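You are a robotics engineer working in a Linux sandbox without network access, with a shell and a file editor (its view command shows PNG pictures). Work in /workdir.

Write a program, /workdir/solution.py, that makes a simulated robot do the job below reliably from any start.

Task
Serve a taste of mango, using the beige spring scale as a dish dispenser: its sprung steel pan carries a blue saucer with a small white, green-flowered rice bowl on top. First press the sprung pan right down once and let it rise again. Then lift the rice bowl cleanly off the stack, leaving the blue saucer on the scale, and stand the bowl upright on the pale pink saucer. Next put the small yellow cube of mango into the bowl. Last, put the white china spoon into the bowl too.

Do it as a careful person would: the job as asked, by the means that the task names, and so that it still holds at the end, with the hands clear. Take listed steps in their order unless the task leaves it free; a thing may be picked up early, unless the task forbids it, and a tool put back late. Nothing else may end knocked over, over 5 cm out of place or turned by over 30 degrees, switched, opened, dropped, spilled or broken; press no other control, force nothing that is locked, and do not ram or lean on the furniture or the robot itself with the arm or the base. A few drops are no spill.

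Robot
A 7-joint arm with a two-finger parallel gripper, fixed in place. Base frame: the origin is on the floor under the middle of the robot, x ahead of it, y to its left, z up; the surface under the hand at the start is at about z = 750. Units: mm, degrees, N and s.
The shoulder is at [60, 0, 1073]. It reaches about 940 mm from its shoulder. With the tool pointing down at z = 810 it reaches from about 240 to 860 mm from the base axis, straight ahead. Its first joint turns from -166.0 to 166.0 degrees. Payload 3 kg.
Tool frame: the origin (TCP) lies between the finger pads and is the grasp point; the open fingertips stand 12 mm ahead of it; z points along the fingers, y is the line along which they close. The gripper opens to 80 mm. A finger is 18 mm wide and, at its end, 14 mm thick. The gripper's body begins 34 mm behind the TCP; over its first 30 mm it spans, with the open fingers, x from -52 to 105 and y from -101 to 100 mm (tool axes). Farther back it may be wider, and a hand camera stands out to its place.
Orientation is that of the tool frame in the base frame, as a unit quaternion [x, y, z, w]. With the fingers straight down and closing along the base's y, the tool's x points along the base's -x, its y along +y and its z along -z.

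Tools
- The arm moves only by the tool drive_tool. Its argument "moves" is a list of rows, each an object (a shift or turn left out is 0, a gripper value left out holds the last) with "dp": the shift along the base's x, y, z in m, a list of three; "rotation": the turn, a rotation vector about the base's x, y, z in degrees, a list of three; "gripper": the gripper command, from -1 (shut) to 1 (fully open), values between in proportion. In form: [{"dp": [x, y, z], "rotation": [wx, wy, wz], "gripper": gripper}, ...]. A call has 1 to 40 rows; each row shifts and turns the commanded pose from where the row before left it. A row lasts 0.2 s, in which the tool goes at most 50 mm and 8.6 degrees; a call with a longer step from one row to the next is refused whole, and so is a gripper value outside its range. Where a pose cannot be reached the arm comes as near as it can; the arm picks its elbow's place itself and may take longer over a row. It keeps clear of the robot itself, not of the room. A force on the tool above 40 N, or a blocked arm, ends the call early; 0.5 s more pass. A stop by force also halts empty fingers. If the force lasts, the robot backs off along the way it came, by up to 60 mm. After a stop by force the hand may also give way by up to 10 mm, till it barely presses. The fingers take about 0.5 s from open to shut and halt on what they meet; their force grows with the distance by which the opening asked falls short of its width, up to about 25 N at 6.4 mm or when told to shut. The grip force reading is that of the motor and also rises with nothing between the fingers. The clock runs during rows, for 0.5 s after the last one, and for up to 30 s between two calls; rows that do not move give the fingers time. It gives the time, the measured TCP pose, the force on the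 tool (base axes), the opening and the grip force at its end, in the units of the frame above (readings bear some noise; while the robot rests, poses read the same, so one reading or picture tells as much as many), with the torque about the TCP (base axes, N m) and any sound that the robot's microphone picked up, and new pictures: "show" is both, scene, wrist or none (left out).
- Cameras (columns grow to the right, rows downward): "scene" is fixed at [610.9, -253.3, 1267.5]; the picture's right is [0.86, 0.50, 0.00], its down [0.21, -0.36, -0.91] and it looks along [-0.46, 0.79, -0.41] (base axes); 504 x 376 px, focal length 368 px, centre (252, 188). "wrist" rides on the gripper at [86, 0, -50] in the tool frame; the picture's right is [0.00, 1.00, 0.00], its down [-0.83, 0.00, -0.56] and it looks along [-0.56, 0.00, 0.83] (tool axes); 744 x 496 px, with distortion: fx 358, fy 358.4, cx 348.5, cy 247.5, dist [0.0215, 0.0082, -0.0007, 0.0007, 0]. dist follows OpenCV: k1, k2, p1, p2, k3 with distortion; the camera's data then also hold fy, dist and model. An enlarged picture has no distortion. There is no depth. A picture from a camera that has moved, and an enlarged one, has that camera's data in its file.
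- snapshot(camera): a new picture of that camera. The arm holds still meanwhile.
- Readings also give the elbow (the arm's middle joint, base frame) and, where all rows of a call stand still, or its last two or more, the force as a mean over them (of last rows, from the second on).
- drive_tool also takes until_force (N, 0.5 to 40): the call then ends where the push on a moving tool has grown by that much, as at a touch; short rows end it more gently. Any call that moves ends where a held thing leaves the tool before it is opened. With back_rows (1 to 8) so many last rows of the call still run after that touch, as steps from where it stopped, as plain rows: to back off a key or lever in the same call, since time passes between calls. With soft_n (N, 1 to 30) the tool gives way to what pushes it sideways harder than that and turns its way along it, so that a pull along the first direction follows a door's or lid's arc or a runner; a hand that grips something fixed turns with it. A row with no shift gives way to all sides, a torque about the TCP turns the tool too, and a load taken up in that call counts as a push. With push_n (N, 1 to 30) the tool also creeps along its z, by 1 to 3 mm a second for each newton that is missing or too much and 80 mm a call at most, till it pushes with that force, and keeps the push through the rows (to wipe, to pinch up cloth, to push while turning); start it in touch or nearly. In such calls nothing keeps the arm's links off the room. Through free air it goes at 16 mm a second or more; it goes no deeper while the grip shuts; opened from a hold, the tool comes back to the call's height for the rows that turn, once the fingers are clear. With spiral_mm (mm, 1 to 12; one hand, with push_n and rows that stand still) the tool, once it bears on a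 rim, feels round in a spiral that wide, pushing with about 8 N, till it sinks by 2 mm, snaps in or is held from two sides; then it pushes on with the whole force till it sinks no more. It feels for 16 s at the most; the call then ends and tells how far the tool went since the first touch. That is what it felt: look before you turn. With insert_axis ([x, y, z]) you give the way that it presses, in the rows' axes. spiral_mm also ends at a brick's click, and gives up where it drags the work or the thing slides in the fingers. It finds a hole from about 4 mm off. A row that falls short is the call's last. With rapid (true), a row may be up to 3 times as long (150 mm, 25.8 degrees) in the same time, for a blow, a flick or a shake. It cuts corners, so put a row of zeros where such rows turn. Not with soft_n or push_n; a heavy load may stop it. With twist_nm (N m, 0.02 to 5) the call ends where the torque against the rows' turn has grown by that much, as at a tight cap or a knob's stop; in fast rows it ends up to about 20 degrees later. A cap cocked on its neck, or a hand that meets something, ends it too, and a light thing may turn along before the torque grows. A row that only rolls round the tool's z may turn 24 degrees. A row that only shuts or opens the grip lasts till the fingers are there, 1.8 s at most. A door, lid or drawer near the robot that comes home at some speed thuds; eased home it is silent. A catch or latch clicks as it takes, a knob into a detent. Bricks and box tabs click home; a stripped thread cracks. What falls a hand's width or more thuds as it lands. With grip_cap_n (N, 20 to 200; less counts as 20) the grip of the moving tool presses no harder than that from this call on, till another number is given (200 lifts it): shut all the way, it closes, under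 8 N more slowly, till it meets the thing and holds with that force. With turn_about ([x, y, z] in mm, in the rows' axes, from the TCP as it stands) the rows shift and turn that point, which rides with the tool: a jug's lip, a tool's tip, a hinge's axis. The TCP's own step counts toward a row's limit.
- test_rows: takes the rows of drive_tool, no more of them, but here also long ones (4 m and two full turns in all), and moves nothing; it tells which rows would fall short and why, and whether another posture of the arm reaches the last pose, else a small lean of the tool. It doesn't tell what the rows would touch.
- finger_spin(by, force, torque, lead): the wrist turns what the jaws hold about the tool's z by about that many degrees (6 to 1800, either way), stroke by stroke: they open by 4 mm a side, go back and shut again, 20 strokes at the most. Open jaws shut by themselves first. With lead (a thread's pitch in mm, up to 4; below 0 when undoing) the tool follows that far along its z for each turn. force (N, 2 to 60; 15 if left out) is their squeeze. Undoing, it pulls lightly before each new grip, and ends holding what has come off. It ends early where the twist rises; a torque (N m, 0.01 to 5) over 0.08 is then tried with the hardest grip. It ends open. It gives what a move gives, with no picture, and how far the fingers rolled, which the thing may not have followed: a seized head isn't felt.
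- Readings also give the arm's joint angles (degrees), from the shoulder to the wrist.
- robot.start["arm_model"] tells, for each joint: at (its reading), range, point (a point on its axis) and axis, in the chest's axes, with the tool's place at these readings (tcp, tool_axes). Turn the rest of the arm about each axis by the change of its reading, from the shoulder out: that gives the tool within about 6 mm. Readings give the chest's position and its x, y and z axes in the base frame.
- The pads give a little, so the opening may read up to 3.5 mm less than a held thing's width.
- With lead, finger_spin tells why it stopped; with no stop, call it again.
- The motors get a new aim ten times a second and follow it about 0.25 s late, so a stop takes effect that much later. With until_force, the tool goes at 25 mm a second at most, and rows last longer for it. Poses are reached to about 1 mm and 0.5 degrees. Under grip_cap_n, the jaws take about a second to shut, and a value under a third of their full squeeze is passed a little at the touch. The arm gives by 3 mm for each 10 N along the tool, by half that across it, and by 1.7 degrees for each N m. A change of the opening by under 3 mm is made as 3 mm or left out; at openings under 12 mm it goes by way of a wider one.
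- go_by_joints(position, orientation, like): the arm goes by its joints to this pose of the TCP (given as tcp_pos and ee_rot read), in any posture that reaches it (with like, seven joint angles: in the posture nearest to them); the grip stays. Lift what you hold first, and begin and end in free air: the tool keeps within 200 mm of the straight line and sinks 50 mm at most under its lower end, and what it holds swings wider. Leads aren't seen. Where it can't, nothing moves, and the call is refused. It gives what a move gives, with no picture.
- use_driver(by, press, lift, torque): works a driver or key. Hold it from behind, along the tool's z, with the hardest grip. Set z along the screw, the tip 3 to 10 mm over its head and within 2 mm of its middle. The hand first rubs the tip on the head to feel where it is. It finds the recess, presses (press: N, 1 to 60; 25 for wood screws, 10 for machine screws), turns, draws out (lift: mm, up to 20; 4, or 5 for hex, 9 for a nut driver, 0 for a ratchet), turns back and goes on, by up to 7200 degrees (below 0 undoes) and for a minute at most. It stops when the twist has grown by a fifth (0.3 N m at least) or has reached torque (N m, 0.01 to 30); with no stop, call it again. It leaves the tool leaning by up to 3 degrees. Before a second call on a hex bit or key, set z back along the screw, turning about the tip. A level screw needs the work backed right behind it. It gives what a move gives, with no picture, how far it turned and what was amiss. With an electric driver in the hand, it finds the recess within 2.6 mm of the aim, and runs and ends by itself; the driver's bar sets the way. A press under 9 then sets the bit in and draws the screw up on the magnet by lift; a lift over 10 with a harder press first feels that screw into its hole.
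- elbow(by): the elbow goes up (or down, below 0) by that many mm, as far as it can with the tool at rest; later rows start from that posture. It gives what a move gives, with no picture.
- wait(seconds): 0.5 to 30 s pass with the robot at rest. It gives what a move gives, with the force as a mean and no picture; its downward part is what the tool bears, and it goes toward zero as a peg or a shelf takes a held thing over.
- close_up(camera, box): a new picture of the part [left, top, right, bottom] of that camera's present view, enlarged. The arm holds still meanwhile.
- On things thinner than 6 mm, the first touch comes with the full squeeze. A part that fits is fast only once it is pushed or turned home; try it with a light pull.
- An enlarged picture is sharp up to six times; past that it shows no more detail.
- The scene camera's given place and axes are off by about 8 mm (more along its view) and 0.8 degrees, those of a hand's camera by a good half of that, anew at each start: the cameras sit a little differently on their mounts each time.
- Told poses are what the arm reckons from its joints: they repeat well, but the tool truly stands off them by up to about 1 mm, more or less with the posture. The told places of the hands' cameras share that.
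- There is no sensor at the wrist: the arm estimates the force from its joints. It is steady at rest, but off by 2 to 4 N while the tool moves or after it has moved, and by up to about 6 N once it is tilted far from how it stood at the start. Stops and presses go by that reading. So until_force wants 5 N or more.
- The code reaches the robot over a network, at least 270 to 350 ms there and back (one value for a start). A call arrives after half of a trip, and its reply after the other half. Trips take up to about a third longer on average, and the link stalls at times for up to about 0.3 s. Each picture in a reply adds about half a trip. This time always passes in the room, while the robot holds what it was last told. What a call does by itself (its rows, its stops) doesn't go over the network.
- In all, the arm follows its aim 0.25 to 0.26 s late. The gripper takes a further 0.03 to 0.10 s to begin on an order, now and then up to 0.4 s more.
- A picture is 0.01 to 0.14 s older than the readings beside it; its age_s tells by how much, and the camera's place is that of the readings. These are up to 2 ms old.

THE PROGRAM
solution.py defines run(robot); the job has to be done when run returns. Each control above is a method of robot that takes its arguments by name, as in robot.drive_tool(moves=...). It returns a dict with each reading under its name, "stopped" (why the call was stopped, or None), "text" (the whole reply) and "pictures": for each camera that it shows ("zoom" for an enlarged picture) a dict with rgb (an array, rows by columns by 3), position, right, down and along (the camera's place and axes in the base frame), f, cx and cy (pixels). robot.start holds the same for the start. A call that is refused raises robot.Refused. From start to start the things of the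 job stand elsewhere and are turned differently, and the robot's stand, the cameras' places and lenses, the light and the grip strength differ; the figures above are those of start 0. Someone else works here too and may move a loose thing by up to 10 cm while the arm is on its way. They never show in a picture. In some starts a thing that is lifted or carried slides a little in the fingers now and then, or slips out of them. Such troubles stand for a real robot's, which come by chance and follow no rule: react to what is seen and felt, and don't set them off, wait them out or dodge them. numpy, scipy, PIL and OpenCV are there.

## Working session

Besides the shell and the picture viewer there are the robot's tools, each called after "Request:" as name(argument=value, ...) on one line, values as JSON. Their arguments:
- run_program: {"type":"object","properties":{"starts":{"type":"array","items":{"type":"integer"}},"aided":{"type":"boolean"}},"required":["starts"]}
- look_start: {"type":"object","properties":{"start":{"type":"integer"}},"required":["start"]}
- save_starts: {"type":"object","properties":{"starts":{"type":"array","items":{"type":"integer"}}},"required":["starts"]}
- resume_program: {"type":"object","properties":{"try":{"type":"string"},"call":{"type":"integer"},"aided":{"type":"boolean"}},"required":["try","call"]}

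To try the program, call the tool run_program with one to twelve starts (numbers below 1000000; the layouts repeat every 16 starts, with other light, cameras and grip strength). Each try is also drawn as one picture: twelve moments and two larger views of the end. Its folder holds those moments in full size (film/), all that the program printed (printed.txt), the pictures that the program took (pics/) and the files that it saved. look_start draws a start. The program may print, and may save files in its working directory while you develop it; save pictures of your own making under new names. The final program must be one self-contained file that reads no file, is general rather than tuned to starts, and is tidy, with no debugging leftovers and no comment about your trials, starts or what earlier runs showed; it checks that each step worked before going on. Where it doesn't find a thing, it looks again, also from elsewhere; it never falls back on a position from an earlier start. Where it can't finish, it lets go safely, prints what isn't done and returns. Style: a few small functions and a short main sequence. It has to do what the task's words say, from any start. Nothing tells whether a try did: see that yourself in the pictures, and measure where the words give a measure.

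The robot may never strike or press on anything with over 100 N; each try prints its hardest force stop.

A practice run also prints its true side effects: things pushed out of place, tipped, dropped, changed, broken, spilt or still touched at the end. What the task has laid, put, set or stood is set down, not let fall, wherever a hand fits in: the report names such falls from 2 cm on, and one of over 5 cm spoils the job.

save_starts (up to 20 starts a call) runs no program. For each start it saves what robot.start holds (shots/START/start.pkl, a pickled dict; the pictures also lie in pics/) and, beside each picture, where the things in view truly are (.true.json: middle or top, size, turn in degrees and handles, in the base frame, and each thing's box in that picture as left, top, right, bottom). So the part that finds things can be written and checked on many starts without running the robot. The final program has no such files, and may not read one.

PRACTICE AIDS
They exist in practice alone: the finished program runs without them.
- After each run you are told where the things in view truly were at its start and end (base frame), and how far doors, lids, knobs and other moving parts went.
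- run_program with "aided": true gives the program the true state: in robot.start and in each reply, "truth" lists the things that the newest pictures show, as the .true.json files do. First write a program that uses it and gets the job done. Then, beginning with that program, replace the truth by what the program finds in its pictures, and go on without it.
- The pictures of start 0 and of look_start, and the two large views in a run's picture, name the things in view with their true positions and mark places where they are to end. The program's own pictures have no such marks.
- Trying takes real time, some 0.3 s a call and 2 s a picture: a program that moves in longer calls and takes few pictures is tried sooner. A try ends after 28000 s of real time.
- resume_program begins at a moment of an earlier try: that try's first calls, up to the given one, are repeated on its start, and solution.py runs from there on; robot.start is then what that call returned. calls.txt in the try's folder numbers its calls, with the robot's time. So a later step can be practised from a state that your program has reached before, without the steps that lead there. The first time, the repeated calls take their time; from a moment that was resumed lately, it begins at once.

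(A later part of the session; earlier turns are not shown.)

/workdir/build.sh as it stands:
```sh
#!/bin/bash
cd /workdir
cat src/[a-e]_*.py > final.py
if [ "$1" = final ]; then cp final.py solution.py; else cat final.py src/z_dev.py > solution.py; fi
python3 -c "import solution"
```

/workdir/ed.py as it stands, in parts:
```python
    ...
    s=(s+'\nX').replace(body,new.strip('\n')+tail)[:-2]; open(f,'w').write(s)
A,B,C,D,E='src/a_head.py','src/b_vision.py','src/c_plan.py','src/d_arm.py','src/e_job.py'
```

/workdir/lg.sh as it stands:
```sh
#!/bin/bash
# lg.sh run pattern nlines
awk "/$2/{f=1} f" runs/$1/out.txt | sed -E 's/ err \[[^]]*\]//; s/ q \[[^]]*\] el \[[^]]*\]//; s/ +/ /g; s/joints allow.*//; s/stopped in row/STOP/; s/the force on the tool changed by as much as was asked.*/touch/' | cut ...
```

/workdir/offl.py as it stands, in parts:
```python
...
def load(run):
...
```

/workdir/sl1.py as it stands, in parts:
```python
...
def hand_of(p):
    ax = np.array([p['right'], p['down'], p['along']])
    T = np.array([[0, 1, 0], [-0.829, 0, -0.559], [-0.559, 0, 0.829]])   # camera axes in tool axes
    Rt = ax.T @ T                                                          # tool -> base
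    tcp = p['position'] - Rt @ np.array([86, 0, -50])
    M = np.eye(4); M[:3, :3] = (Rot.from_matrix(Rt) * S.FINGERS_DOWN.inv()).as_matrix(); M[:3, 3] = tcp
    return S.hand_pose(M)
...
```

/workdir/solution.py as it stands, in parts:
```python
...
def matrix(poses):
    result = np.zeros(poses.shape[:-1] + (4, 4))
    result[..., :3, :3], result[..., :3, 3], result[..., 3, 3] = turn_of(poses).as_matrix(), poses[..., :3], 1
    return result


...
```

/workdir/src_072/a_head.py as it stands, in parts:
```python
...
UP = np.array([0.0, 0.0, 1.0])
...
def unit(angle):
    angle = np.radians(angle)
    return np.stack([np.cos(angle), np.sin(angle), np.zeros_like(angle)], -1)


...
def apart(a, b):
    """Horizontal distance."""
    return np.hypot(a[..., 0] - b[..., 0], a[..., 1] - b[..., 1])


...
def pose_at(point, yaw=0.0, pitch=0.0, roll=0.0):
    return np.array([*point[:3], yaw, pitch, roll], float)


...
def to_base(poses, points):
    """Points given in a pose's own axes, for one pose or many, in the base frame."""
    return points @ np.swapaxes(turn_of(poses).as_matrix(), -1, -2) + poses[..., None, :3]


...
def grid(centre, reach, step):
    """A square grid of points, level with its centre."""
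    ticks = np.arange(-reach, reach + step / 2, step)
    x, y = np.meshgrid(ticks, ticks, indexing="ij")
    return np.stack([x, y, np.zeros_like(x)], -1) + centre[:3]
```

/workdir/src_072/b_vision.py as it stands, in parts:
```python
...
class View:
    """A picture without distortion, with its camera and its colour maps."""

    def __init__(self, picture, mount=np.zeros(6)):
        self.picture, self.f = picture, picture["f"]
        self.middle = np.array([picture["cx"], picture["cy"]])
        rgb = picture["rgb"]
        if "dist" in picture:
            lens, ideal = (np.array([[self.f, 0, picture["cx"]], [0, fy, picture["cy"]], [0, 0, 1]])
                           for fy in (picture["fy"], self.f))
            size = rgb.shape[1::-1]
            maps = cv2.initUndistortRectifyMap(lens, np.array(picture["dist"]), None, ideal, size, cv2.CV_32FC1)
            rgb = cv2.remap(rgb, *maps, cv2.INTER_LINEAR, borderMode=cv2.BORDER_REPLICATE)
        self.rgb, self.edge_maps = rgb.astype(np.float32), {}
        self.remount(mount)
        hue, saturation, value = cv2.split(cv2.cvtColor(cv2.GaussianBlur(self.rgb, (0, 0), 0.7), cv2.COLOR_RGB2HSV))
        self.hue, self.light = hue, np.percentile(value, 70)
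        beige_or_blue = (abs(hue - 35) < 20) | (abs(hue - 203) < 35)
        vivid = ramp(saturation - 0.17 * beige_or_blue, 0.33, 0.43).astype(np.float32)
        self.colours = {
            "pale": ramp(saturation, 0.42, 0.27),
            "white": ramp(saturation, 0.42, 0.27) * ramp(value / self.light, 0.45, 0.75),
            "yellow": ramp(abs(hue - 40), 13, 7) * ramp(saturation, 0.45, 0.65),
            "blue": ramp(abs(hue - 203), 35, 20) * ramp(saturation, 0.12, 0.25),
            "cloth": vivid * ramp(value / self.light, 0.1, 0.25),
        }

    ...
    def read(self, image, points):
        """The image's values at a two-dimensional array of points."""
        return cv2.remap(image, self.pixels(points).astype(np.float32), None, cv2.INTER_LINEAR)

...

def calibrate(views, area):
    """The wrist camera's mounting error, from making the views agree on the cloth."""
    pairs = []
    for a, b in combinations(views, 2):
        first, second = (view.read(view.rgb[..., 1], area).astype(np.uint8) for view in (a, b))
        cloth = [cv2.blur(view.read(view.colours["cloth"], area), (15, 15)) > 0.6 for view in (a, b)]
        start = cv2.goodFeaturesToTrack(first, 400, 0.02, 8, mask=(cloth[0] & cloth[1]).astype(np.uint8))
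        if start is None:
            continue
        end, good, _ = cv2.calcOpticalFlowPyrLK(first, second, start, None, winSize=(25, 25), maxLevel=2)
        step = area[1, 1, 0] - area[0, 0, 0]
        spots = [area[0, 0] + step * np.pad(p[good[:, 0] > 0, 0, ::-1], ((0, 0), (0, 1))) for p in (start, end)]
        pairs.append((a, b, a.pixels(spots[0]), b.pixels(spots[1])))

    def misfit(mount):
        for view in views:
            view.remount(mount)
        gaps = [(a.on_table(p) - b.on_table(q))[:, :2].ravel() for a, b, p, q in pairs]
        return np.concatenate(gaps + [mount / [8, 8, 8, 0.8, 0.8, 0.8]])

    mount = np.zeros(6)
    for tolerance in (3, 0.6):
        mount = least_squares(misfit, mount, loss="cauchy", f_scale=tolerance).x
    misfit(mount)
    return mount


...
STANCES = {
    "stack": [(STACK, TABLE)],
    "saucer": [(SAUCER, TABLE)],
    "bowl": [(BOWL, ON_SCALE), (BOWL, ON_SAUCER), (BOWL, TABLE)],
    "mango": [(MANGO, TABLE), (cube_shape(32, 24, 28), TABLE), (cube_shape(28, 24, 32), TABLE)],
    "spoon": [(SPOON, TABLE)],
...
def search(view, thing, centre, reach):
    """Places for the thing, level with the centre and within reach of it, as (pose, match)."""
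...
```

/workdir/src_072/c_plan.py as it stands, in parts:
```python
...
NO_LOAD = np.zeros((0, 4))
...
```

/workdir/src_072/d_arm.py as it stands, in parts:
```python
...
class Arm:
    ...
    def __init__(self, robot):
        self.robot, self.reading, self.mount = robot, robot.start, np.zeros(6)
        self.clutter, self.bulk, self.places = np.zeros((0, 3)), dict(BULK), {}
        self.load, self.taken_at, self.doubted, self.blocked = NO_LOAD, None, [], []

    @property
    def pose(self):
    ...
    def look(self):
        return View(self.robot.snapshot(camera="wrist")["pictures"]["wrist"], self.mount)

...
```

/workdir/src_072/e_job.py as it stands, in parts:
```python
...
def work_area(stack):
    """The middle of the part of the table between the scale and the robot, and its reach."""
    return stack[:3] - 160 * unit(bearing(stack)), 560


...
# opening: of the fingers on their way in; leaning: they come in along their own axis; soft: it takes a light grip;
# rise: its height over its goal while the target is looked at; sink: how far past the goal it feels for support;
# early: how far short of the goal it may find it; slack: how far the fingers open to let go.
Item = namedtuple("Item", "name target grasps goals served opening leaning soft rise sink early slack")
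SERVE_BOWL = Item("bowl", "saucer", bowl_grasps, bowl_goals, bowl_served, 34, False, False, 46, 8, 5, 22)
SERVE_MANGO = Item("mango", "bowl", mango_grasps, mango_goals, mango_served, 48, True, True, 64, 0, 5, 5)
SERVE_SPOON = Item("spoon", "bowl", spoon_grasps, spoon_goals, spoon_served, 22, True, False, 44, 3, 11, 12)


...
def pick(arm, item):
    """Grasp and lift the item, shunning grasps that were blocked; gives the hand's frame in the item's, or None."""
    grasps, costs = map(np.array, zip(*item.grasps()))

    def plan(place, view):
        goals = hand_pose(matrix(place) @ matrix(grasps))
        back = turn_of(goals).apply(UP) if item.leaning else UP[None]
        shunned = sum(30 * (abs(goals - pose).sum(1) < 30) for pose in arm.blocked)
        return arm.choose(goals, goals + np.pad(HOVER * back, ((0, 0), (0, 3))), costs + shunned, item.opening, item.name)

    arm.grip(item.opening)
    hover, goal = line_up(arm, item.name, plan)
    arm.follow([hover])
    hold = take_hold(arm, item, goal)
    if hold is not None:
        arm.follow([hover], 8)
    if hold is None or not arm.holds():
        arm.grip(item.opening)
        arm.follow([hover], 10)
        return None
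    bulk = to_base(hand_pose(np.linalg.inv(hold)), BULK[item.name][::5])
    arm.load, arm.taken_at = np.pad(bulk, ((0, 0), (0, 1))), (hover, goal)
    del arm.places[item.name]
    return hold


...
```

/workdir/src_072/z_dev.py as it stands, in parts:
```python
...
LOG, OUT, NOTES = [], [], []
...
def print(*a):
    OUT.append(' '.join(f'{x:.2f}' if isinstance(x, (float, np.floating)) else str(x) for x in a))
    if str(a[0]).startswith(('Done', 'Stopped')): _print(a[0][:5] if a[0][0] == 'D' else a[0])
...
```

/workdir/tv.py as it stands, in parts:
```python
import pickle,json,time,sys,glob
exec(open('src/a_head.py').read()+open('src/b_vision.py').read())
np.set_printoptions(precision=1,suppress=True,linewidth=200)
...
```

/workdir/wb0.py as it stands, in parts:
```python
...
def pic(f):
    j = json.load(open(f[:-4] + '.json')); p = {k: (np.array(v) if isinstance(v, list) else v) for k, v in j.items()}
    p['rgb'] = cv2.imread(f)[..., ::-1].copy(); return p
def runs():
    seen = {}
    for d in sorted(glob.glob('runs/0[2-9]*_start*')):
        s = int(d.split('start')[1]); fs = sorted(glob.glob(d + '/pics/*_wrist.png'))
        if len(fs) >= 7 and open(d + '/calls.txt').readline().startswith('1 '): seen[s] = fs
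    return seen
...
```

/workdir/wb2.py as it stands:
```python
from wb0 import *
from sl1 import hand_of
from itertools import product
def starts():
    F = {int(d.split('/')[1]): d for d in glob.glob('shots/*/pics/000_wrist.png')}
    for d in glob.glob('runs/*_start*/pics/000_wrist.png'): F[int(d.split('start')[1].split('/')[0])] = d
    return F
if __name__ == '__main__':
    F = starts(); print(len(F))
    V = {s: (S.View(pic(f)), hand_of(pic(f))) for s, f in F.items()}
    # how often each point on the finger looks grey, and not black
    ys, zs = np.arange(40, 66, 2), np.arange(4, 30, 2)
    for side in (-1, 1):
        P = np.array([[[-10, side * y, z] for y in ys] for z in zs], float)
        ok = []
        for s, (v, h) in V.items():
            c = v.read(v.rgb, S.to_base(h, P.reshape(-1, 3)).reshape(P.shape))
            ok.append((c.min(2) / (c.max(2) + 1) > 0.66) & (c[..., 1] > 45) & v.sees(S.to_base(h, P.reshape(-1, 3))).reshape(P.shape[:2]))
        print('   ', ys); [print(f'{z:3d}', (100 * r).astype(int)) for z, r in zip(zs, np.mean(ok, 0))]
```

```bash
cd /workdir && python3 - <<'EOF'
def sub(path, old, new):
    s = open(path).read(); assert s.count(old) == 1, (path, old, s.count(old)); open(path, 'w').write(s.replace(old, new))
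sub('src/b_vision.py', '''    """A picture without distortion, with its camera and its colour maps."""

    def __init__(self, picture, mount=np.zeros(6)):''', '''    """A picture without distortion or colour cast, with its camera and its colour maps."""

    def __init__(self, picture, mount=np.zeros(6), cast=1.0):''')
sub('src/b_vision.py', 'self.rgb, self.edge_maps = rgb.astype(np.float32), {}', 'self.rgb, self.edge_maps = np.minimum(rgb / cast, 255).astype(np.float32), {}')
sub('src/b_vision.py', '''def calibrate(views, area):''', '''def colour_cast(view, hand, opening):
    """The tint that the camera and the light give to the grey fingers."""
    spots = [[-10, side * (opening / 2 + y), z] for side, y, z in product((-1, 1), range(7, 14), range(14, 21))]
    greys = view.read(view.rgb, to_base(hand, np.array(spots))[None])[0] + 1
    return np.median(greys / greys.mean(1, keepdims=True), 0)


def calibrate(views, area):''')
sub('src/d_arm.py', '''        self.load, self.taken_at, self.doubted, self.blocked = NO_LOAD, None, [], []
''', '''        self.load, self.taken_at, self.doubted, self.blocked = NO_LOAD, None, [], []
        self.cast = colour_cast(View(robot.start["pictures"]["wrist"]), self.pose, self.reading["finger_gap"])
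''')
sub('src/d_arm.py', '["pictures"]["wrist"], self.mount)', '["pictures"]["wrist"], self.mount, self.cast)')
sub('src/e_job.py', '''# rise: its height over its goal while the target is looked at; sink: how far past the goal it feels for support;
# early: how far short of the goal it may find it; slack: how far the fingers open to let go.
Item = namedtuple("Item", "name target grasps goals served opening leaning soft rise sink early slack")
SERVE_BOWL = Item("bowl", "saucer", bowl_grasps, bowl_goals, bowl_served, 34, False, False, 46, 8, 5, 22)
SERVE_MANGO = Item("mango", "bowl", mango_grasps, mango_goals, mango_served, 48, True, True, 64, 0, 5, 5)
SERVE_SPOON = Item("spoon", "bowl", spoon_grasps, spoon_goals, spoon_served, 22, True, False, 44, 3, 11, 12)
''', '''# sag: how much lower it may come to hang by sliding; rise: its height over its goal while the target is looked at;
# sink: how far past the goal it feels for support; early: how far short of the goal it may find it;
# slack: how far the fingers open to let go.
Item = namedtuple("Item", "name target grasps goals served opening leaning soft sag rise sink early slack")
SERVE_BOWL = Item("bowl", "saucer", bowl_grasps, bowl_goals, bowl_served, 34, False, False, 20, 46, 8, 5, 22)
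SERVE_MANGO = Item("mango", "bowl", mango_grasps, mango_goals, mango_served, 48, True, True, 6, 64, 0, 5, 5)
SERVE_SPOON = Item("spoon", "bowl", spoon_grasps, spoon_goals, spoon_served, 22, True, False, 60, 94, 3, 11, 12)
''')
sub('src/e_job.py', '''    arm.load, arm.taken_at = np.pad(bulk, ((0, 0), (0, 1))), (hover, goal)
''', '''    bulk = np.vstack([bulk - drop * UP for drop in np.linspace(0, item.sag, 4)])
    arm.load, arm.taken_at = np.pad(bulk, ((0, 0), (0, 1))), (hover, goal)
''')
EOF
./build.sh final
cat > wb4.py <<'EOF'
from wb2 import *
import sys, pickle
from multiprocessing import Pool
cv2.setNumThreads(1)
def truth(s):
    T = {}
    for k in [s % 16] + [700000 + s % 16 + 16 * i for i in range(6)]:
        for cam in ('scene', 'wrist'):
            for t in json.load(open(f'shots/{k}/pics/000_{cam}.true.json'))['things']:
                n = {'spring scale pan': 'stack', 'mango piece': 'mango', 'china spoon': 'spoon', 'melamine saucer': 'saucer' if t['centre'][2] < 800 else None}.get(t['name'])
                if n: T[n] = np.array(t['centre']) + (34.5 * S.unit(np.array(t['yaw'] * 1.0)) if n == 'spoon' else 0)
    return T
def one(job):
    s, fs = job; T = truth(s); p0 = pic(fs[0]); res = {}
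    cast = S.colour_cast(S.View(p0), hand_of(p0), 80)
    for tag, c in (('raw', 1.0), ('wb', cast)):
        views = [S.View(pic(f), cast=c) for f in fs[1:6]]
        first = S.search(views[0], S.STACK, S.TABLE * S.UP, 950)
        stack = S.pose_at([*T['stack'][:2], S.TABLE]); middle, reach = S.work_area(stack)
        S.calibrate(views, S.grid(middle, reach, 1.5))
        r = {'first': (first[0][1] if first and S.apart(first[0][0], T['stack']) < 30 else 0, 0)}
        for name in ('saucer', 'mango', 'spoon'):
            found = [x for v in views for x in S.search(v, S.STANCES[name][0][0], S.pose_at([*middle[:2], S.TABLE]), reach)]
            r[name] = tuple(max([0] + [sc for p, sc in found if (S.apart(p, T[name]) < 10) == good and (good or S.apart(p, T[name]) > 25)]) for good in (True, False))
        res[tag] = r
    return s, cast, res
if __name__ == '__main__':
    R = {s: fs for s, fs in runs().items() if s not in (520011, 7006)}
    keep = sorted(R)[-44:]
    with Pool(2) as P: out = P.map(one, [(s, R[s]) for s in keep], 1)
    pickle.dump(out, open('wb4.pkl', 'wb'))
    for name in ('first', 'saucer', 'mango', 'spoon'):
        for tag in ('raw', 'wb'):
            a = np.array([r[tag][name] for _, _, r in out], float)
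            print(name, tag, 'true', np.percentile(a[:, 0], [0, 5, 10, 50]), 'false', np.percentile(a[:, 1], [50, 95, 100]), 'margin', np.sort(a[:, 0] - a[:, 1])[:3])
EOF
python3 - <<'EOF'
import sys; sys.path.insert(0, '/workdir')
from wb2 import *
fs = sorted(glob.glob('runs/072_start520011/pics/*_wrist.png')); p0 = pic(fs[0]); c = S.colour_cast(S.View(p0), hand_of(p0), 80)
print(c, [S.search(S.View(pic(f), cast=c), S.STACK, S.TABLE * S.UP, 950)[:1] for f in fs[:3]])
EOF
OMP_NUM_THREADS=1 OPENBLAS_NUM_THREADS=1 timeout 570 python3 wb4.py
```

```text
[1.17 0.98 0.85] [[(array([420.58, 569.37, 750.  ,   0.  ,   0.  ,   0.  ]), np.float64(0.5020203230043262))], [(array([418.96, 567.73, 750.  ,   0.  ,   0.  ,   0.  ]), np.float64(0.434155577739919))], [(array([419.16, 566.26, 750.  ,   0.  ,   0.  ,   0.  ]), np.float64(0.4639645694643353))]]
```

```bash
cd /workdir && sed -i 's/sorted(R)\[-44:\]/sorted(R)[-36:]/' wb4.py && time OMP_NUM_THREADS=1 OPENBLAS_NUM_THREADS=1 python3 wb4.py
```

```text
Still running in the background as job /tmp/bash_jobs.1000/cc598f8bfa52 (pid 8725).
```

```bash
cat /tmp/bash_jobs.1000/cc598f8bfa52/stdout; tail -4 /tmp/bash_jobs.1000/cc598f8bfa52/stderr; cd /workdir; python3 -c "
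import pickle,numpy as np
for s,c,r in pickle.load(open('wb4.pkl','rb')):
    for n in ('saucer','mango','spoon'):
        if r['wb'][n][0]-r['wb'][n][1]<0.12 or r['raw'][n][0]-r['raw'][n][1]<0.08: print(s,n,c.round(2),np.round(r['raw'][n],2),np.round(r['wb'][n],2))"
```

```text
first raw true [0.28 0.28 0.29 0.38] false [0. 0. 0.] margin [0.28 0.28 0.29]
first wb true [0.28 0.29 0.29 0.41] false [0. 0. 0.] margin [0.28 0.29 0.29]
saucer raw true [0.99 1.02 1.03 1.08] false [0.34 0.49 0.52] margin [0.52 0.55 0.56]
saucer wb true [0.99 1.02 1.03 1.08] false [0.34 0.49 0.54] margin [0.53 0.54 0.56]
mango raw true [0.51 0.54 0.57 0.8 ] false [0.35 0.42 0.46] margin [0.15 0.16 0.17]
mango wb true [0.5  0.54 0.56 0.8 ] false [0.33 0.37 0.46] margin [0.16 0.17 0.17]
spoon raw true [0.91 0.93 0.94 0.98] false [0.56 0.59 0.62] margin [0.33 0.36 0.36]
spoon wb true [0.91 0.93 0.94 0.98] false [0.57 0.6  0.62] margin [0.32 0.36 0.36]

real	10m52.631s
user	21m16.682s
sys	0m5.862s
```

```bash
cd /workdir && ./build.sh
```

```text
(no output)
```

Request:
run_program(starts=[580001,520011,7006,700044,700013,700001,700061,700084], aided=true)

```text
start 580001: the program ran to its end; ended at 227 s after 115 calls; force stops 0; side effects: none; picture: runs/079_start580001/film.png
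truly, at the start (base frame, mm): spring scale pan middle [424.0, 636.0, 951.0], slid to 2.2 (shut 0.0, open 22.0); green-flowered rice bowl middle [424.0, 636.0, 979.0], turned -135.0 degrees; melamine saucer middle [505.0, 317.0, 761.0], turned 32.0 degrees; mango piece middle [308.0, 485.0, 762.0], turned 139.0 degrees; china spoon middle [189.0, 739.0, 757.0], turned -28.0 degrees; melamine saucer middle [424.0, 636.0, 958.0], turned -135.0 degrees
truly, at the end (base frame, mm): spring scale pan middle [424.0, 637.0, 952.0], slid to 0.6 (shut 0.0, open 22.0); green-flowered rice bowl middle [504.0, 317.0, 782.0], turned -135.0 degrees; melamine saucer middle [505.0, 317.0, 761.0], turned 32.0 degrees; mango piece middle [504.0, 315.0, 770.0], turned 139.0 degrees; china spoon middle [487.0, 322.0, 803.0], turned -27.0 degrees; melamine saucer middle [424.0, 637.0, 960.0], turned -135.0 degrees
truly, parts that move: spring scale pan slides from 0 (shut) to 22 (open) mm: 2.2 at the start, 0.6 to 22 on the way, 0.6 at the end; spring scale needle turns from 0 (shut) to 360 (open) degrees: 35.2 at the start, 9.9 to 356.4 on the way, 9.9 at the end; salad spinner crank turns from 0 (shut) to 360 (open) degrees: 0 at the start, 0 to 0 on the way, 0 at the end
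Done:

start 520011: the program ran to its end; ended at 320 s after 164 calls; force stops 0; side effects: none; picture: runs/079_start520011/film.png
truly, at the start (base frame, mm): spring scale pan middle [424.0, 566.0, 951.0], slid to 2.2 (shut 0.0, open 22.0); green-flowered rice bowl middle [424.0, 566.0, 979.0], turned -135.0 degrees; melamine saucer middle [554.0, 238.0, 761.0], turned -44.0 degrees; mango piece middle [121.0, 554.0, 762.0], turned 13.0 degrees; china spoon middle [215.0, 461.0, 757.0], turned 161.0 degrees; melamine saucer middle [424.0, 566.0, 958.0], turned -135.0 degrees
truly, at the end (base frame, mm): spring scale pan middle [424.0, 566.0, 952.0], slid to 0.6 (shut 0.0, open 22.0); green-flowered rice bowl middle [553.0, 237.0, 782.0], turned -132.0 degrees; melamine saucer middle [555.0, 237.0, 761.0], turned -44.0 degrees; mango piece middle [553.0, 236.0, 770.0], turned 12.0 degrees; china spoon middle [568.0, 227.0, 803.0], turned 158.0 degrees; melamine saucer middle [424.0, 566.0, 960.0], turned -135.0 degrees; spring scale middle [424.0, 566.0, 833.0], turned -135.0 degrees
truly, parts that move: spring scale pan slides from 0 (shut) to 22 (open) mm: 2.2 at the start, 0.6 to 22 on the way, 0.6 at the end; spring scale needle turns from 0 (shut) to 360 (open) degrees: 35.2 at the start, 35.2 to 35.2 on the way, 35.2 at the end; salad spinner crank turns from 0 (shut) to 360 (open) degrees: 0 at the start, 0 to 0 on the way, 0 at the end
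Done:
SLIP z910, locate bowl, SLIP z852

start 7006: the program ran to its end; ended at 304 s after 140 calls; force stops 0; side effects: none; picture: runs/079_start7006/film.png
truly, at the start (base frame, mm): spring scale pan middle [424.0, 636.0, 951.0], slid to 2.2 (shut 0.0, open 22.0); green-flowered rice bowl middle [424.0, 636.0, 979.0], turned -135.0 degrees; melamine saucer middle [518.0, 230.0, 761.0], turned 99.0 degrees; mango piece middle [515.0, 434.0, 762.0], turned 37.0 degrees; china spoon middle [182.0, 634.0, 757.0], turned -3.0 degrees; melamine saucer middle [424.0, 636.0, 958.0], turned -135.0 degrees
truly, at the end (base frame, mm): spring scale pan middle [424.0, 637.0, 952.0], slid to 0.6 (shut 0.0, open 22.0); green-flowered rice bowl middle [518.0, 232.0, 782.0], turned -136.0 degrees; melamine saucer middle [518.0, 230.0, 761.0], turned 99.0 degrees; mango piece middle [516.0, 232.0, 770.0], turned 37.0 degrees; china spoon middle [500.0, 232.0, 803.0], turned -14.0 degrees; melamine saucer middle [424.0, 637.0, 960.0], turned -135.0 degrees
truly, parts that move: spring scale pan slides from 0 (shut) to 22 (open) mm: 2.2 at the start, 0.6 to 22 on the way, 0.6 at the end; spring scale needle turns from 0 (shut) to 360 (open) degrees: 35.2 at the start, 10 to 356.4 on the way, 10 at the end; salad spinner crank turns from 0 (shut) to 360 (open) degrees: 0 at the start, 0 to 0 on the way, 0 at the end
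Done:

start 700044: the program ran to its end; ended at 305 s after 144 calls; force stops 0; side effects: none; picture: runs/079_start700044/film.png
truly, at the start (base frame, mm): spring scale pan middle [389.0, 601.0, 951.0], slid to 2.2 (shut 0.0, open 22.0); green-flowered rice bowl middle [389.0, 601.0, 979.0], turned -135.0 degrees; melamine saucer middle [478.0, 216.0, 761.0], turned -106.0 degrees; mango piece middle [301.0, 658.0, 762.0], turned 146.0 degrees; china spoon middle [179.0, 771.0, 757.0], turned -65.0 degrees; melamine saucer middle [389.0, 601.0, 958.0], turned -135.0 degrees
truly, at the end (base frame, mm): spring scale pan middle [389.0, 601.0, 952.0], slid to 0.6 (shut 0.0, open 22.0); green-flowered rice bowl middle [476.0, 216.0, 782.0], turned -133.0 degrees; melamine saucer middle [478.0, 216.0, 761.0], turned -106.0 degrees; mango piece middle [473.0, 215.0, 770.0], turned 166.0 degrees; china spoon middle [468.0, 232.0, 803.0], turned -73.0 degrees; melamine saucer middle [389.0, 601.0, 960.0], turned -135.0 degrees; spring scale needle middle [341.0, 644.0, 857.0], turned to 10.0 degrees (shut 0.0, open 360.0); spring scale middle [389.0, 601.0, 833.0], turned -135.0 degrees
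truly, parts that move: spring scale pan slides from 0 (shut) to 22 (open) mm: 2.2 at the start, 0.6 to 22 on the way, 0.6 at the end; spring scale needle turns from 0 (shut) to 360 (open) degrees: 35.2 at the start, 10 to 356.4 on the way, 10 at the end; salad spinner crank turns from 0 (shut) to 360 (open) degrees: 0 at the start, 0 to 0 on the way, 0 at the end
Done:

start 700013: the program ran to its end; ended at 304 s after 142 calls; force stops 0; side effects: none; picture: runs/079_start700013/film.png
truly, at the start (base frame, mm): spring scale pan middle [389.0, 601.0, 951.0], slid to 2.2 (shut 0.0, open 22.0); green-flowered rice bowl middle [389.0, 601.0, 979.0], turned -135.0 degrees; melamine saucer middle [488.0, 202.0, 761.0], turned 156.0 degrees; mango piece middle [290.0, 337.0, 762.0], turned -138.0 degrees; china spoon middle [126.0, 701.0, 757.0], turned 141.0 degrees; melamine saucer middle [389.0, 601.0, 958.0], turned -135.0 degrees
truly, at the end (base frame, mm): spring scale pan middle [389.0, 601.0, 952.0], slid to 0.6 (shut 0.0, open 22.0); green-flowered rice bowl middle [489.0, 201.0, 782.0], turned -132.0 degrees; melamine saucer middle [488.0, 202.0, 761.0], turned 156.0 degrees; mango piece middle [491.0, 197.0, 770.0], turned -141.0 degrees; china spoon middle [509.0, 195.0, 802.0], turned 142.0 degrees; melamine saucer middle [389.0, 601.0, 960.0], turned -135.0 degrees; spring scale middle [389.0, 601.0, 833.0], turned -135.0 degrees
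truly, parts that move: spring scale pan slides from 0 (shut) to 22 (open) mm: 2.2 at the start, 0.6 to 22 on the way, 0.6 at the end; spring scale needle turns from 0 (shut) to 360 (open) degrees: 35.2 at the start, 35.2 to 35.2 on the way, 35.2 at the end; salad spinner crank turns from 0 (shut) to 360 (open) degrees: 0 at the start, 0 to 0 on the way, 0 at the end; salad spinner lid turns from 0 (shut) to 100 (open) degrees: -0 at the start, -0 to -0 on the way, -0 at the end
Done:

start 700001: the program ran to its end; ended at 235 s after 116 calls; force stops 0; side effects: none; picture: runs/079_start700001/film.png
truly, at the start (base frame, mm): spring scale pan middle [424.0, 636.0, 951.0], slid to 2.2 (shut 0.0, open 22.0); green-flowered rice bowl middle [424.0, 636.0, 979.0], turned -135.0 degrees; melamine saucer middle [505.0, 317.0, 761.0], turned 32.0 degrees; mango piece middle [308.0, 485.0, 762.0], turned 139.0 degrees; china spoon middle [189.0, 739.0, 757.0], turned -28.0 degrees; melamine saucer middle [424.0, 636.0, 958.0], turned -135.0 degrees
truly, at the end (base frame, mm): spring scale pan middle [424.0, 637.0, 952.0], slid to 0.6 (shut 0.0, open 22.0); green-flowered rice bowl middle [502.0, 318.0, 782.0], turned -132.0 degrees; melamine saucer middle [505.0, 317.0, 761.0], turned 32.0 degrees; mango piece middle [500.0, 318.0, 770.0], turned 139.0 degrees; china spoon middle [486.0, 324.0, 802.0], turned -26.0 degrees; melamine saucer middle [424.0, 637.0, 960.0], turned -135.0 degrees
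truly, parts that move: spring scale pan slides from 0 (shut) to 22 (open) mm: 2.2 at the start, 0.6 to 22 on the way, 0.6 at the end; spring scale needle turns from 0 (shut) to 360 (open) degrees: 35.2 at the start, 10 to 356.4 on the way, 10 at the end; salad spinner crank turns from 0 (shut) to 360 (open) degrees: 0 at the start, 0 to 0 on the way, 0 at the end
Done:

start 700061: the program ran to its end; ended at 289 s after 141 calls; force stops 0; side effects: none; picture: runs/079_start700061/film.png
truly, at the start (base frame, mm): spring scale pan middle [389.0, 601.0, 951.0], slid to 2.2 (shut 0.0, open 22.0); green-flowered rice bowl middle [389.0, 601.0, 979.0], turned -135.0 degrees; melamine saucer middle [488.0, 202.0, 761.0], turned 156.0 degrees; mango piece middle [290.0, 337.0, 762.0], turned -138.0 degrees; china spoon middle [126.0, 701.0, 757.0], turned 141.0 degrees; melamine saucer middle [389.0, 601.0, 958.0], turned -135.0 degrees
truly, at the end (base frame, mm): spring scale pan middle [389.0, 601.0, 952.0], slid to 0.6 (shut 0.0, open 22.0); green-flowered rice bowl middle [486.0, 203.0, 782.0], turned -135.0 degrees; melamine saucer middle [488.0, 202.0, 761.0], turned 156.0 degrees; mango piece middle [490.0, 206.0, 770.0], turned -144.0 degrees; china spoon middle [500.0, 192.0, 802.0], turned 144.0 degrees; melamine saucer middle [389.0, 601.0, 960.0], turned -135.0 degrees; spring scale middle [389.0, 601.0, 833.0], turned -135.0 degrees
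truly, parts that move: spring scale pan slides from 0 (shut) to 22 (open) mm: 2.2 at the start, 0.6 to 22 on the way, 0.6 at the end; spring scale needle turns from 0 (shut) to 360 (open) degrees: 35.2 at the start, 35.2 to 35.2 on the way, 35.2 at the end; salad spinner crank turns from 0 (shut) to 360 (open) degrees: 0 at the start, 0 to 0 on the way, 0 at the end
Done:

start 700084: the program ran to its end; ended at 302 s after 142 calls; force stops 0; side effects: none; picture: runs/079_start700084/film.png
truly, at the start (base frame, mm): spring scale pan middle [354.0, 566.0, 951.0], slid to 2.2 (shut 0.0, open 22.0); green-flowered rice bowl middle [354.0, 566.0, 979.0], turned -135.0 degrees; melamine saucer middle [441.0, 181.0, 761.0], turned -11.0 degrees; mango piece middle [59.0, 583.0, 762.0], turned -74.0 degrees; china spoon middle [163.0, 682.0, 757.0], turned 179.0 degrees; melamine saucer middle [354.0, 566.0, 958.0], turned -135.0 degrees
truly, at the end (base frame, mm): spring scale pan middle [354.0, 566.0, 952.0], slid to 0.6 (shut 0.0, open 22.0); green-flowered rice bowl middle [440.0, 180.0, 782.0], turned -131.0 degrees; melamine saucer middle [441.0, 181.0, 761.0], turned -11.0 degrees; mango piece middle [439.0, 182.0, 770.0], turned -73.0 degrees; china spoon middle [457.0, 176.0, 802.0], turned -175.0 degrees; melamine saucer middle [354.0, 566.0, 960.0], turned -135.0 degrees; spring scale needle middle [306.0, 608.0, 857.0], turned to 10.0 degrees (shut 0.0, open 360.0); spring scale middle [354.0, 566.0, 833.0], turned -135.0 degrees
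truly, parts that move: spring scale pan slides from 0 (shut) to 22 (open) mm: 2.2 at the start, 0.6 to 22 on the way, 0.6 at the end; spring scale needle turns from 0 (shut) to 360 (open) degrees: 35.2 at the start, 10 to 356.4 on the way, 10 at the end; salad spinner crank turns from 0 (shut) to 360 (open) degrees: 0 at the start, 0 to 0 on the way, 0 at the end
Done:
```

```bash
cd /workdir; for s in 580001 520011 7006 700044 700013 700001 700061 700084; do echo "-- $s"; ./lg.sh 079_start$s "== pick spoon: True" 14 150 | grep -E "search bowl|choose|go\(" | head -5; done; echo; ./lg.sh 079_start520011 "== pick mango" 60 170
```

```text
-- 580001
choose [479.6 327.1 812.2 155.9 -9.7 0.1] gap [22.3]
t204.9 go(5) [479.6 327.1 906.2 155.9 -9.7 0.1] F [-1.8, 0.1, -1.7] gap 7.0 42.3 
 search bowl 130: [501.6 315.7 754. 0. ] 0.69; [517.8 308.6 754. 0. ] 0.24
 search bowl 130: [499.8 314.9 750. 0. ] 0.36; [514.9 306.3 750. 0. ] 0.21
choose [478.9 326. 812.2 155.9 -9.7 0.1] gap [22.3]
-- 520011
choose [573.7 225.9 812.5 155.4 10.3 0.1] gap [22.3]
t298.0 go(5) [573.7 225.9 906.5 155.4 10.3 0.1] F [0.7, -0.6, -1.5] gap 7.0 38.0 
 search bowl 130: [551.3 237.1 754. 0. ] 0.71; [572.6 230.2 754. 0. ] 0.23
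 search bowl 130: [551.2 237. 750. 0. ] 0.46; [572. 232.4 750. 0. ] 0.21
choose [573.5 226.2 812.5 155.4 10.3 0.1] gap [22.3]
-- 7006
choose [493.9 237.6 812.7 168.1 -9.9 -0.2] gap [21.8]
t279.9 go(5) [493.9 237.6 906.7 168.1 -9.9 -0.2] F [-0.6, 0.9, 1.3] gap 6.9 45.0 
 search bowl 130: [517.9 232.4 754. 0. ] 0.58; [484.5 105.5 754. 0. ] 0.27
 search bowl 130: [516.7 234.7 750. 0. ] 0.30; [481.9 104. 750. 0. ] 0.26
choose [493.1 236.9 812.7 168.1 -9.9 -0.2] gap [21.8]
-- 700044
choose [467.9 239.8 811.1 108.1 -20.1 0.2] gap [20.3]
t283.1 go(5) [467.9 239.8 905.1 108.1 -20.1 0.2] F [2.3, -0.4, 2.5] gap 7.4 22.2 
 search bowl 130: [475.8 215.7 754. 0. ] 0.61; [455.8 293.4 754. 0. ] 0.26
 search bowl 130: [472.9 217.5 750. 0. ] 0.38; [483.3 196.5 750. 0. ] 0.27
choose [468. 239.6 811.1 108.1 -20.1 0.2] gap [20.3]
-- 700013
choose [509.3 185.7 812.4 143.8 9.8 -0.2] gap [22.8]
t281.2 go(5) [509.3 185.7 906.4 143.8 9.8 -0.2] F [0.9, -0.9, -3.3] gap 7.0 44.4 
 search bowl 130: [489. 198.9 754. 0. ] 0.71; [506.4 187.6 754. 0. ] 0.25
 search bowl 130: [489.1 198.9 750. 0. ] 0.38; [412.9 262.1 750. 0. ] 0.25
choose [508.7 184.8 812.4 143.8 9.8 -0.2] gap [22.8]
-- 700001
choose [478.1 329.2 812.2 156.1 -9.8 -0.1] gap [22.9]
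t213.0 go(5) [478.1 329.2 906.2 156.1 -9.8 -0.1] F [-0.5, 1.0, 0.3] gap 7.3 23.8 
 search bowl 130: [500.4 319.1 754. 0. ] 0.51; [415.7 365.3 754. 0. ] 0.20
 search bowl 130: [499.1 322.8 750. 0. ] 0.36; [410.8 369.5 750. 0. ] 0.23
choose [478.3 328.4 812.2 156.1 -9.8 -0.1] gap [22.9]
-- 700061
choose [504.1 187.6 812.1 143.9 9.7 0.1] gap [22.3]
t267.4 go(5) [504.1 187.6 906.1 143.9 9.7 0.1] F [-0.7, -0.1, 0.9] gap 7.0 26.1 
 search bowl 130: [484.3 202.1 754. 0. ] 0.78; [503.2 188.9 754. 0. ] 0.26
 search bowl 130: [484.2 202.2 750. 0. ] 0.44; [503.4 190.4 750. 0. ] 0.21
choose [504. 187.1 812.1 143.9 9.7 0.1] gap [22.3]
-- 700084
choose [462.1 179.8 813. 180. 39.9 0.2] gap [13.]
t278.8 go(8) [462.1 179.8 907. 180. 39.9 0.2] F [0.2, 0.2, -0.9] gap 7.3 28.2 
 search bowl 130: [438.7 179.5 754. 0. ] 0.60; [414. 175.6 754. 0. ] 0.16
 search bowl 130: [438.9 179.5 750. 0. ] 0.38; [419.7 166.4 750. 0. ] 0.13
choose [462.4 179.8 813. 180. 39.9 0.2] gap [13.]

== pick mango: True
choose [551.3 237.9 787.7 192. 0. 0. ] gap [45.9]
t230.5 go(8) [551.3 237.9 851.7 192. 0. 0. ] F [0.8, -1.2, -0.5] gap 27.7 3.1 STOP 7: the held thing left the tool; the commanded pose is now t
choose [551.3 237.9 787.7 192. 0. 0. ] gap [45.9]
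t238.4 go(8) [551.3 237.9 851.7 192. 0. 0. ] F [1.5, -1.1, -0.4] gap 27.9 3.1 
look #13
 search bowl 130: [551.5 236.6 754. 0. ] 0.35; [502.7 369.6 754. 0. ] 0.21
 search bowl 130: [549.1 238.4 750. 0. ] 0.25; [516.2 370.8 750. 0. ] 0.19
t242.8 go(1) [ 649.6 259.1 1070. 192.3 0.2 -0.1] F [0.5, 0.5, -0.1] gap 27.9 3.6 
look #14
 search bowl 130: [551.2 237.9 754. 0. ] 0.98; [547.3 242.8 754. 0. ] 0.28
 search bowl 130: [549.2 237.2 750. 0. ] 0.73; [546.5 239.7 750. 0. ] 0.46
== located bowl [551.2 237.9 754. 0. 0. 0. ]
choose [551.1 237.9 787.9 192. 0. 0. ] gap [45.8]
t247.7 go(1) [551.1 237.9 851.9 192. 0. 0. ] F [1.4, -1.5, -0.1] gap 27.6 1.7 STOP 10: the held thing left the tool; the commanded pose is now 
choose [551.1 237.9 787.6 192. 0. 0. ] gap [45.8]
t249.6 go(1) [551.1 237.9 851.6 192. 0. 0. ] F [1.2, -1.7, -0.2] gap 27.4 2.1 
look #15
 search bowl 130: [551.6 236.3 754. 0. ] 0.36; [508.7 363.2 754. 0. ] 0.24
 search bowl 130: [549.3 238. 750. 0. ] 0.23; [504.8 363.2 750. 0. ] 0.23
choose [551.5 236.3 787.4 192. 0. 0. ] gap [44.3]
t252.3 go(1) [551.5 236.3 851.4 192. 0. 0. ] F [0.3, -0.7, -1.3] gap 27.6 2.5 
t255.1 go(1) [551.5 236.3 801.4 192. 0. 0. ] F [-0.4, -1.6, -0.8] gap 27.6 2.3 
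t257.6 go(1) [551.5 236.3 787.4 192. 0. 0. ] F [0.0, 0.4, -0.3] gap 27.6 3.1 
grip 32.6: 32.7 0.0
t261.4 go(1) [551.2 236.5 862.5 191.8 0.4 0.2] F [-0.3, -0.5, -0.2] gap 32.7 0.0 
== put mango: True
choose [530.1 231.7 900. 192. 5. 0. ] gap [83.9]
t263.6 go(1) [530.1 231.7 900. 192. 5. 0. ] F [0.1, -1.4, -1.7] gap 32.7 0.0 
look #16
 search bowl 130: [551.5 236.7 754. 0. ] 0.89; [565.8 241.1 754. 0. ] 0.39
 search bowl 130: [547.6 235.7 750. 0. ] 0.57; [565.7 242.1 750. 0. ] 0.28
== is_served mango: True
grip 22.0: 21.7 0.1
choose [219.9 459.5 764.1 160.8 -10. 0. ] gap [45.2]
t272.3 go(8) [232.2 455.2 838. 160.8 -10. 0. ] F [0.7, 0.3, -1.5] gap 21.7 0.0 
look #17
 search spoon 130: [115.1 480.2 750. 159.7] 0.72; [100.6 485.8 750. 159.4] 0.41
choose [155.4 465.3 764.1 159.7 -10. 0. ] gap [45.2]
t276.1 go(1) [167.6 460.8 838. 159.7 -10. 0. ] F [0.4, -0.1, -0.7] gap 21.7 0.1 
look #18
 search spoon 130: [115.8 479.3 750. 160.5] 0.81; [-12.5 523.6 750. 279.4] 0.28
choose [156.3 464.9 764.1 160.5 -10. 0. ] gap [45.2]
t279.1 go(1) [168.6 460.6 838. 160.5 -10. 0. ] F [0.0, 0.0, -0.1] gap 21.7 0.0 
t282.9 go(1) [156.3 464.9 764.1 160.5 -10. 0. ] F [-1.2, -0.9, 1.1] gap 21.7 0.0 
grip 0.0: 7.0 37.5
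t285.7 go(1) [156.3 464. 772.6 159.9 -9.7 0.3] F [-0.7, 0.3, -0.4] gap 7.0 37.9 
t288.3 go(1) [168.6 460.6 838. 160.5 -10. 0. ] F [-0.4, -0.6, -0.9] gap 7.0 37.8 
== pick spoon: True
choose [573.7 225.9 812.5 155.4 10.3 0.1] gap [22.3]
t298.0 go(5) [573.7 225.9 906.5 155.4 10.3 0.1] F [0.7, -0.6, -1.5] gap 7.0 38.0 
look #19
 search bowl 130: [551.3 237.1 754. 0. ] 0.71; [572.6 230.2 754. 0. ] 0.23
 search bowl 130: [551.2 237. 750. 0. ] 0.46; [572. 232.4 750. 0. ] 0.21
choose [573.5 226.2 812.5 155.4 10.3 0.1] gap [22.3]
t300.7 go(1) [573.5 226.2 906.5 155.4 10.3 0.1] F [-0.1, 0.8, -1.2] gap 7.0 38.7 
t304.9 go(1) [573.5 226.2 826.5 155.4 10.3 0.1] F [-0.2, 0.1, -1.8] gap 7.0 37.7 
t307.8 go(1) [573.5 226.2 809.5 155.4 10.3 0.1] F [-1.3, -0.7, -0.9] gap 7.0 37.7 STOP 9: touch
grip 19.0: 19.2 0.1
t311.9 go(1) [573.8 225.9 887.7 155.3 10.4 -0.2] F [0.0, 0.0, -2.0] gap 19.2 0.1 
```

```bash
cd /workdir && cat > exp_slide.py <<'EOF'


# ---- experiment: the spoon is really held steeper than believed, on the first pick only
_take, _pick2, _n = take_hold, pick, [0]
def press_pan(arm): pass
def pick(arm, item):
    if item.name == "spoon" and not _n[0]:
        item = item._replace(grasps=lambda: [(pose_at([-53, 0, 13 + abs(p) / 9], y, p), c) for y, p, c in SIDES])
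    return _pick2(arm, item)
def take_hold(arm, item, goal):
    hold = _take(arm, item, goal)
    if item.name == "spoon" and hold is not None and not _n[0]:
        _n[0] = 1
        seen = hold[0, 0] < 0
        NOTES.append("head seen" if seen else "head hidden")
        return matrix(pose_at([-43, 0, 14], 180 if seen else 0, 10 if seen else 12))
    return hold
SIDES = [(180, 55, 0), (0, -28, 0)]
EOF
./build.sh && cat exp_slide.py >> solution.py && python3 -c "import solution"
```

```text
(no output)
```

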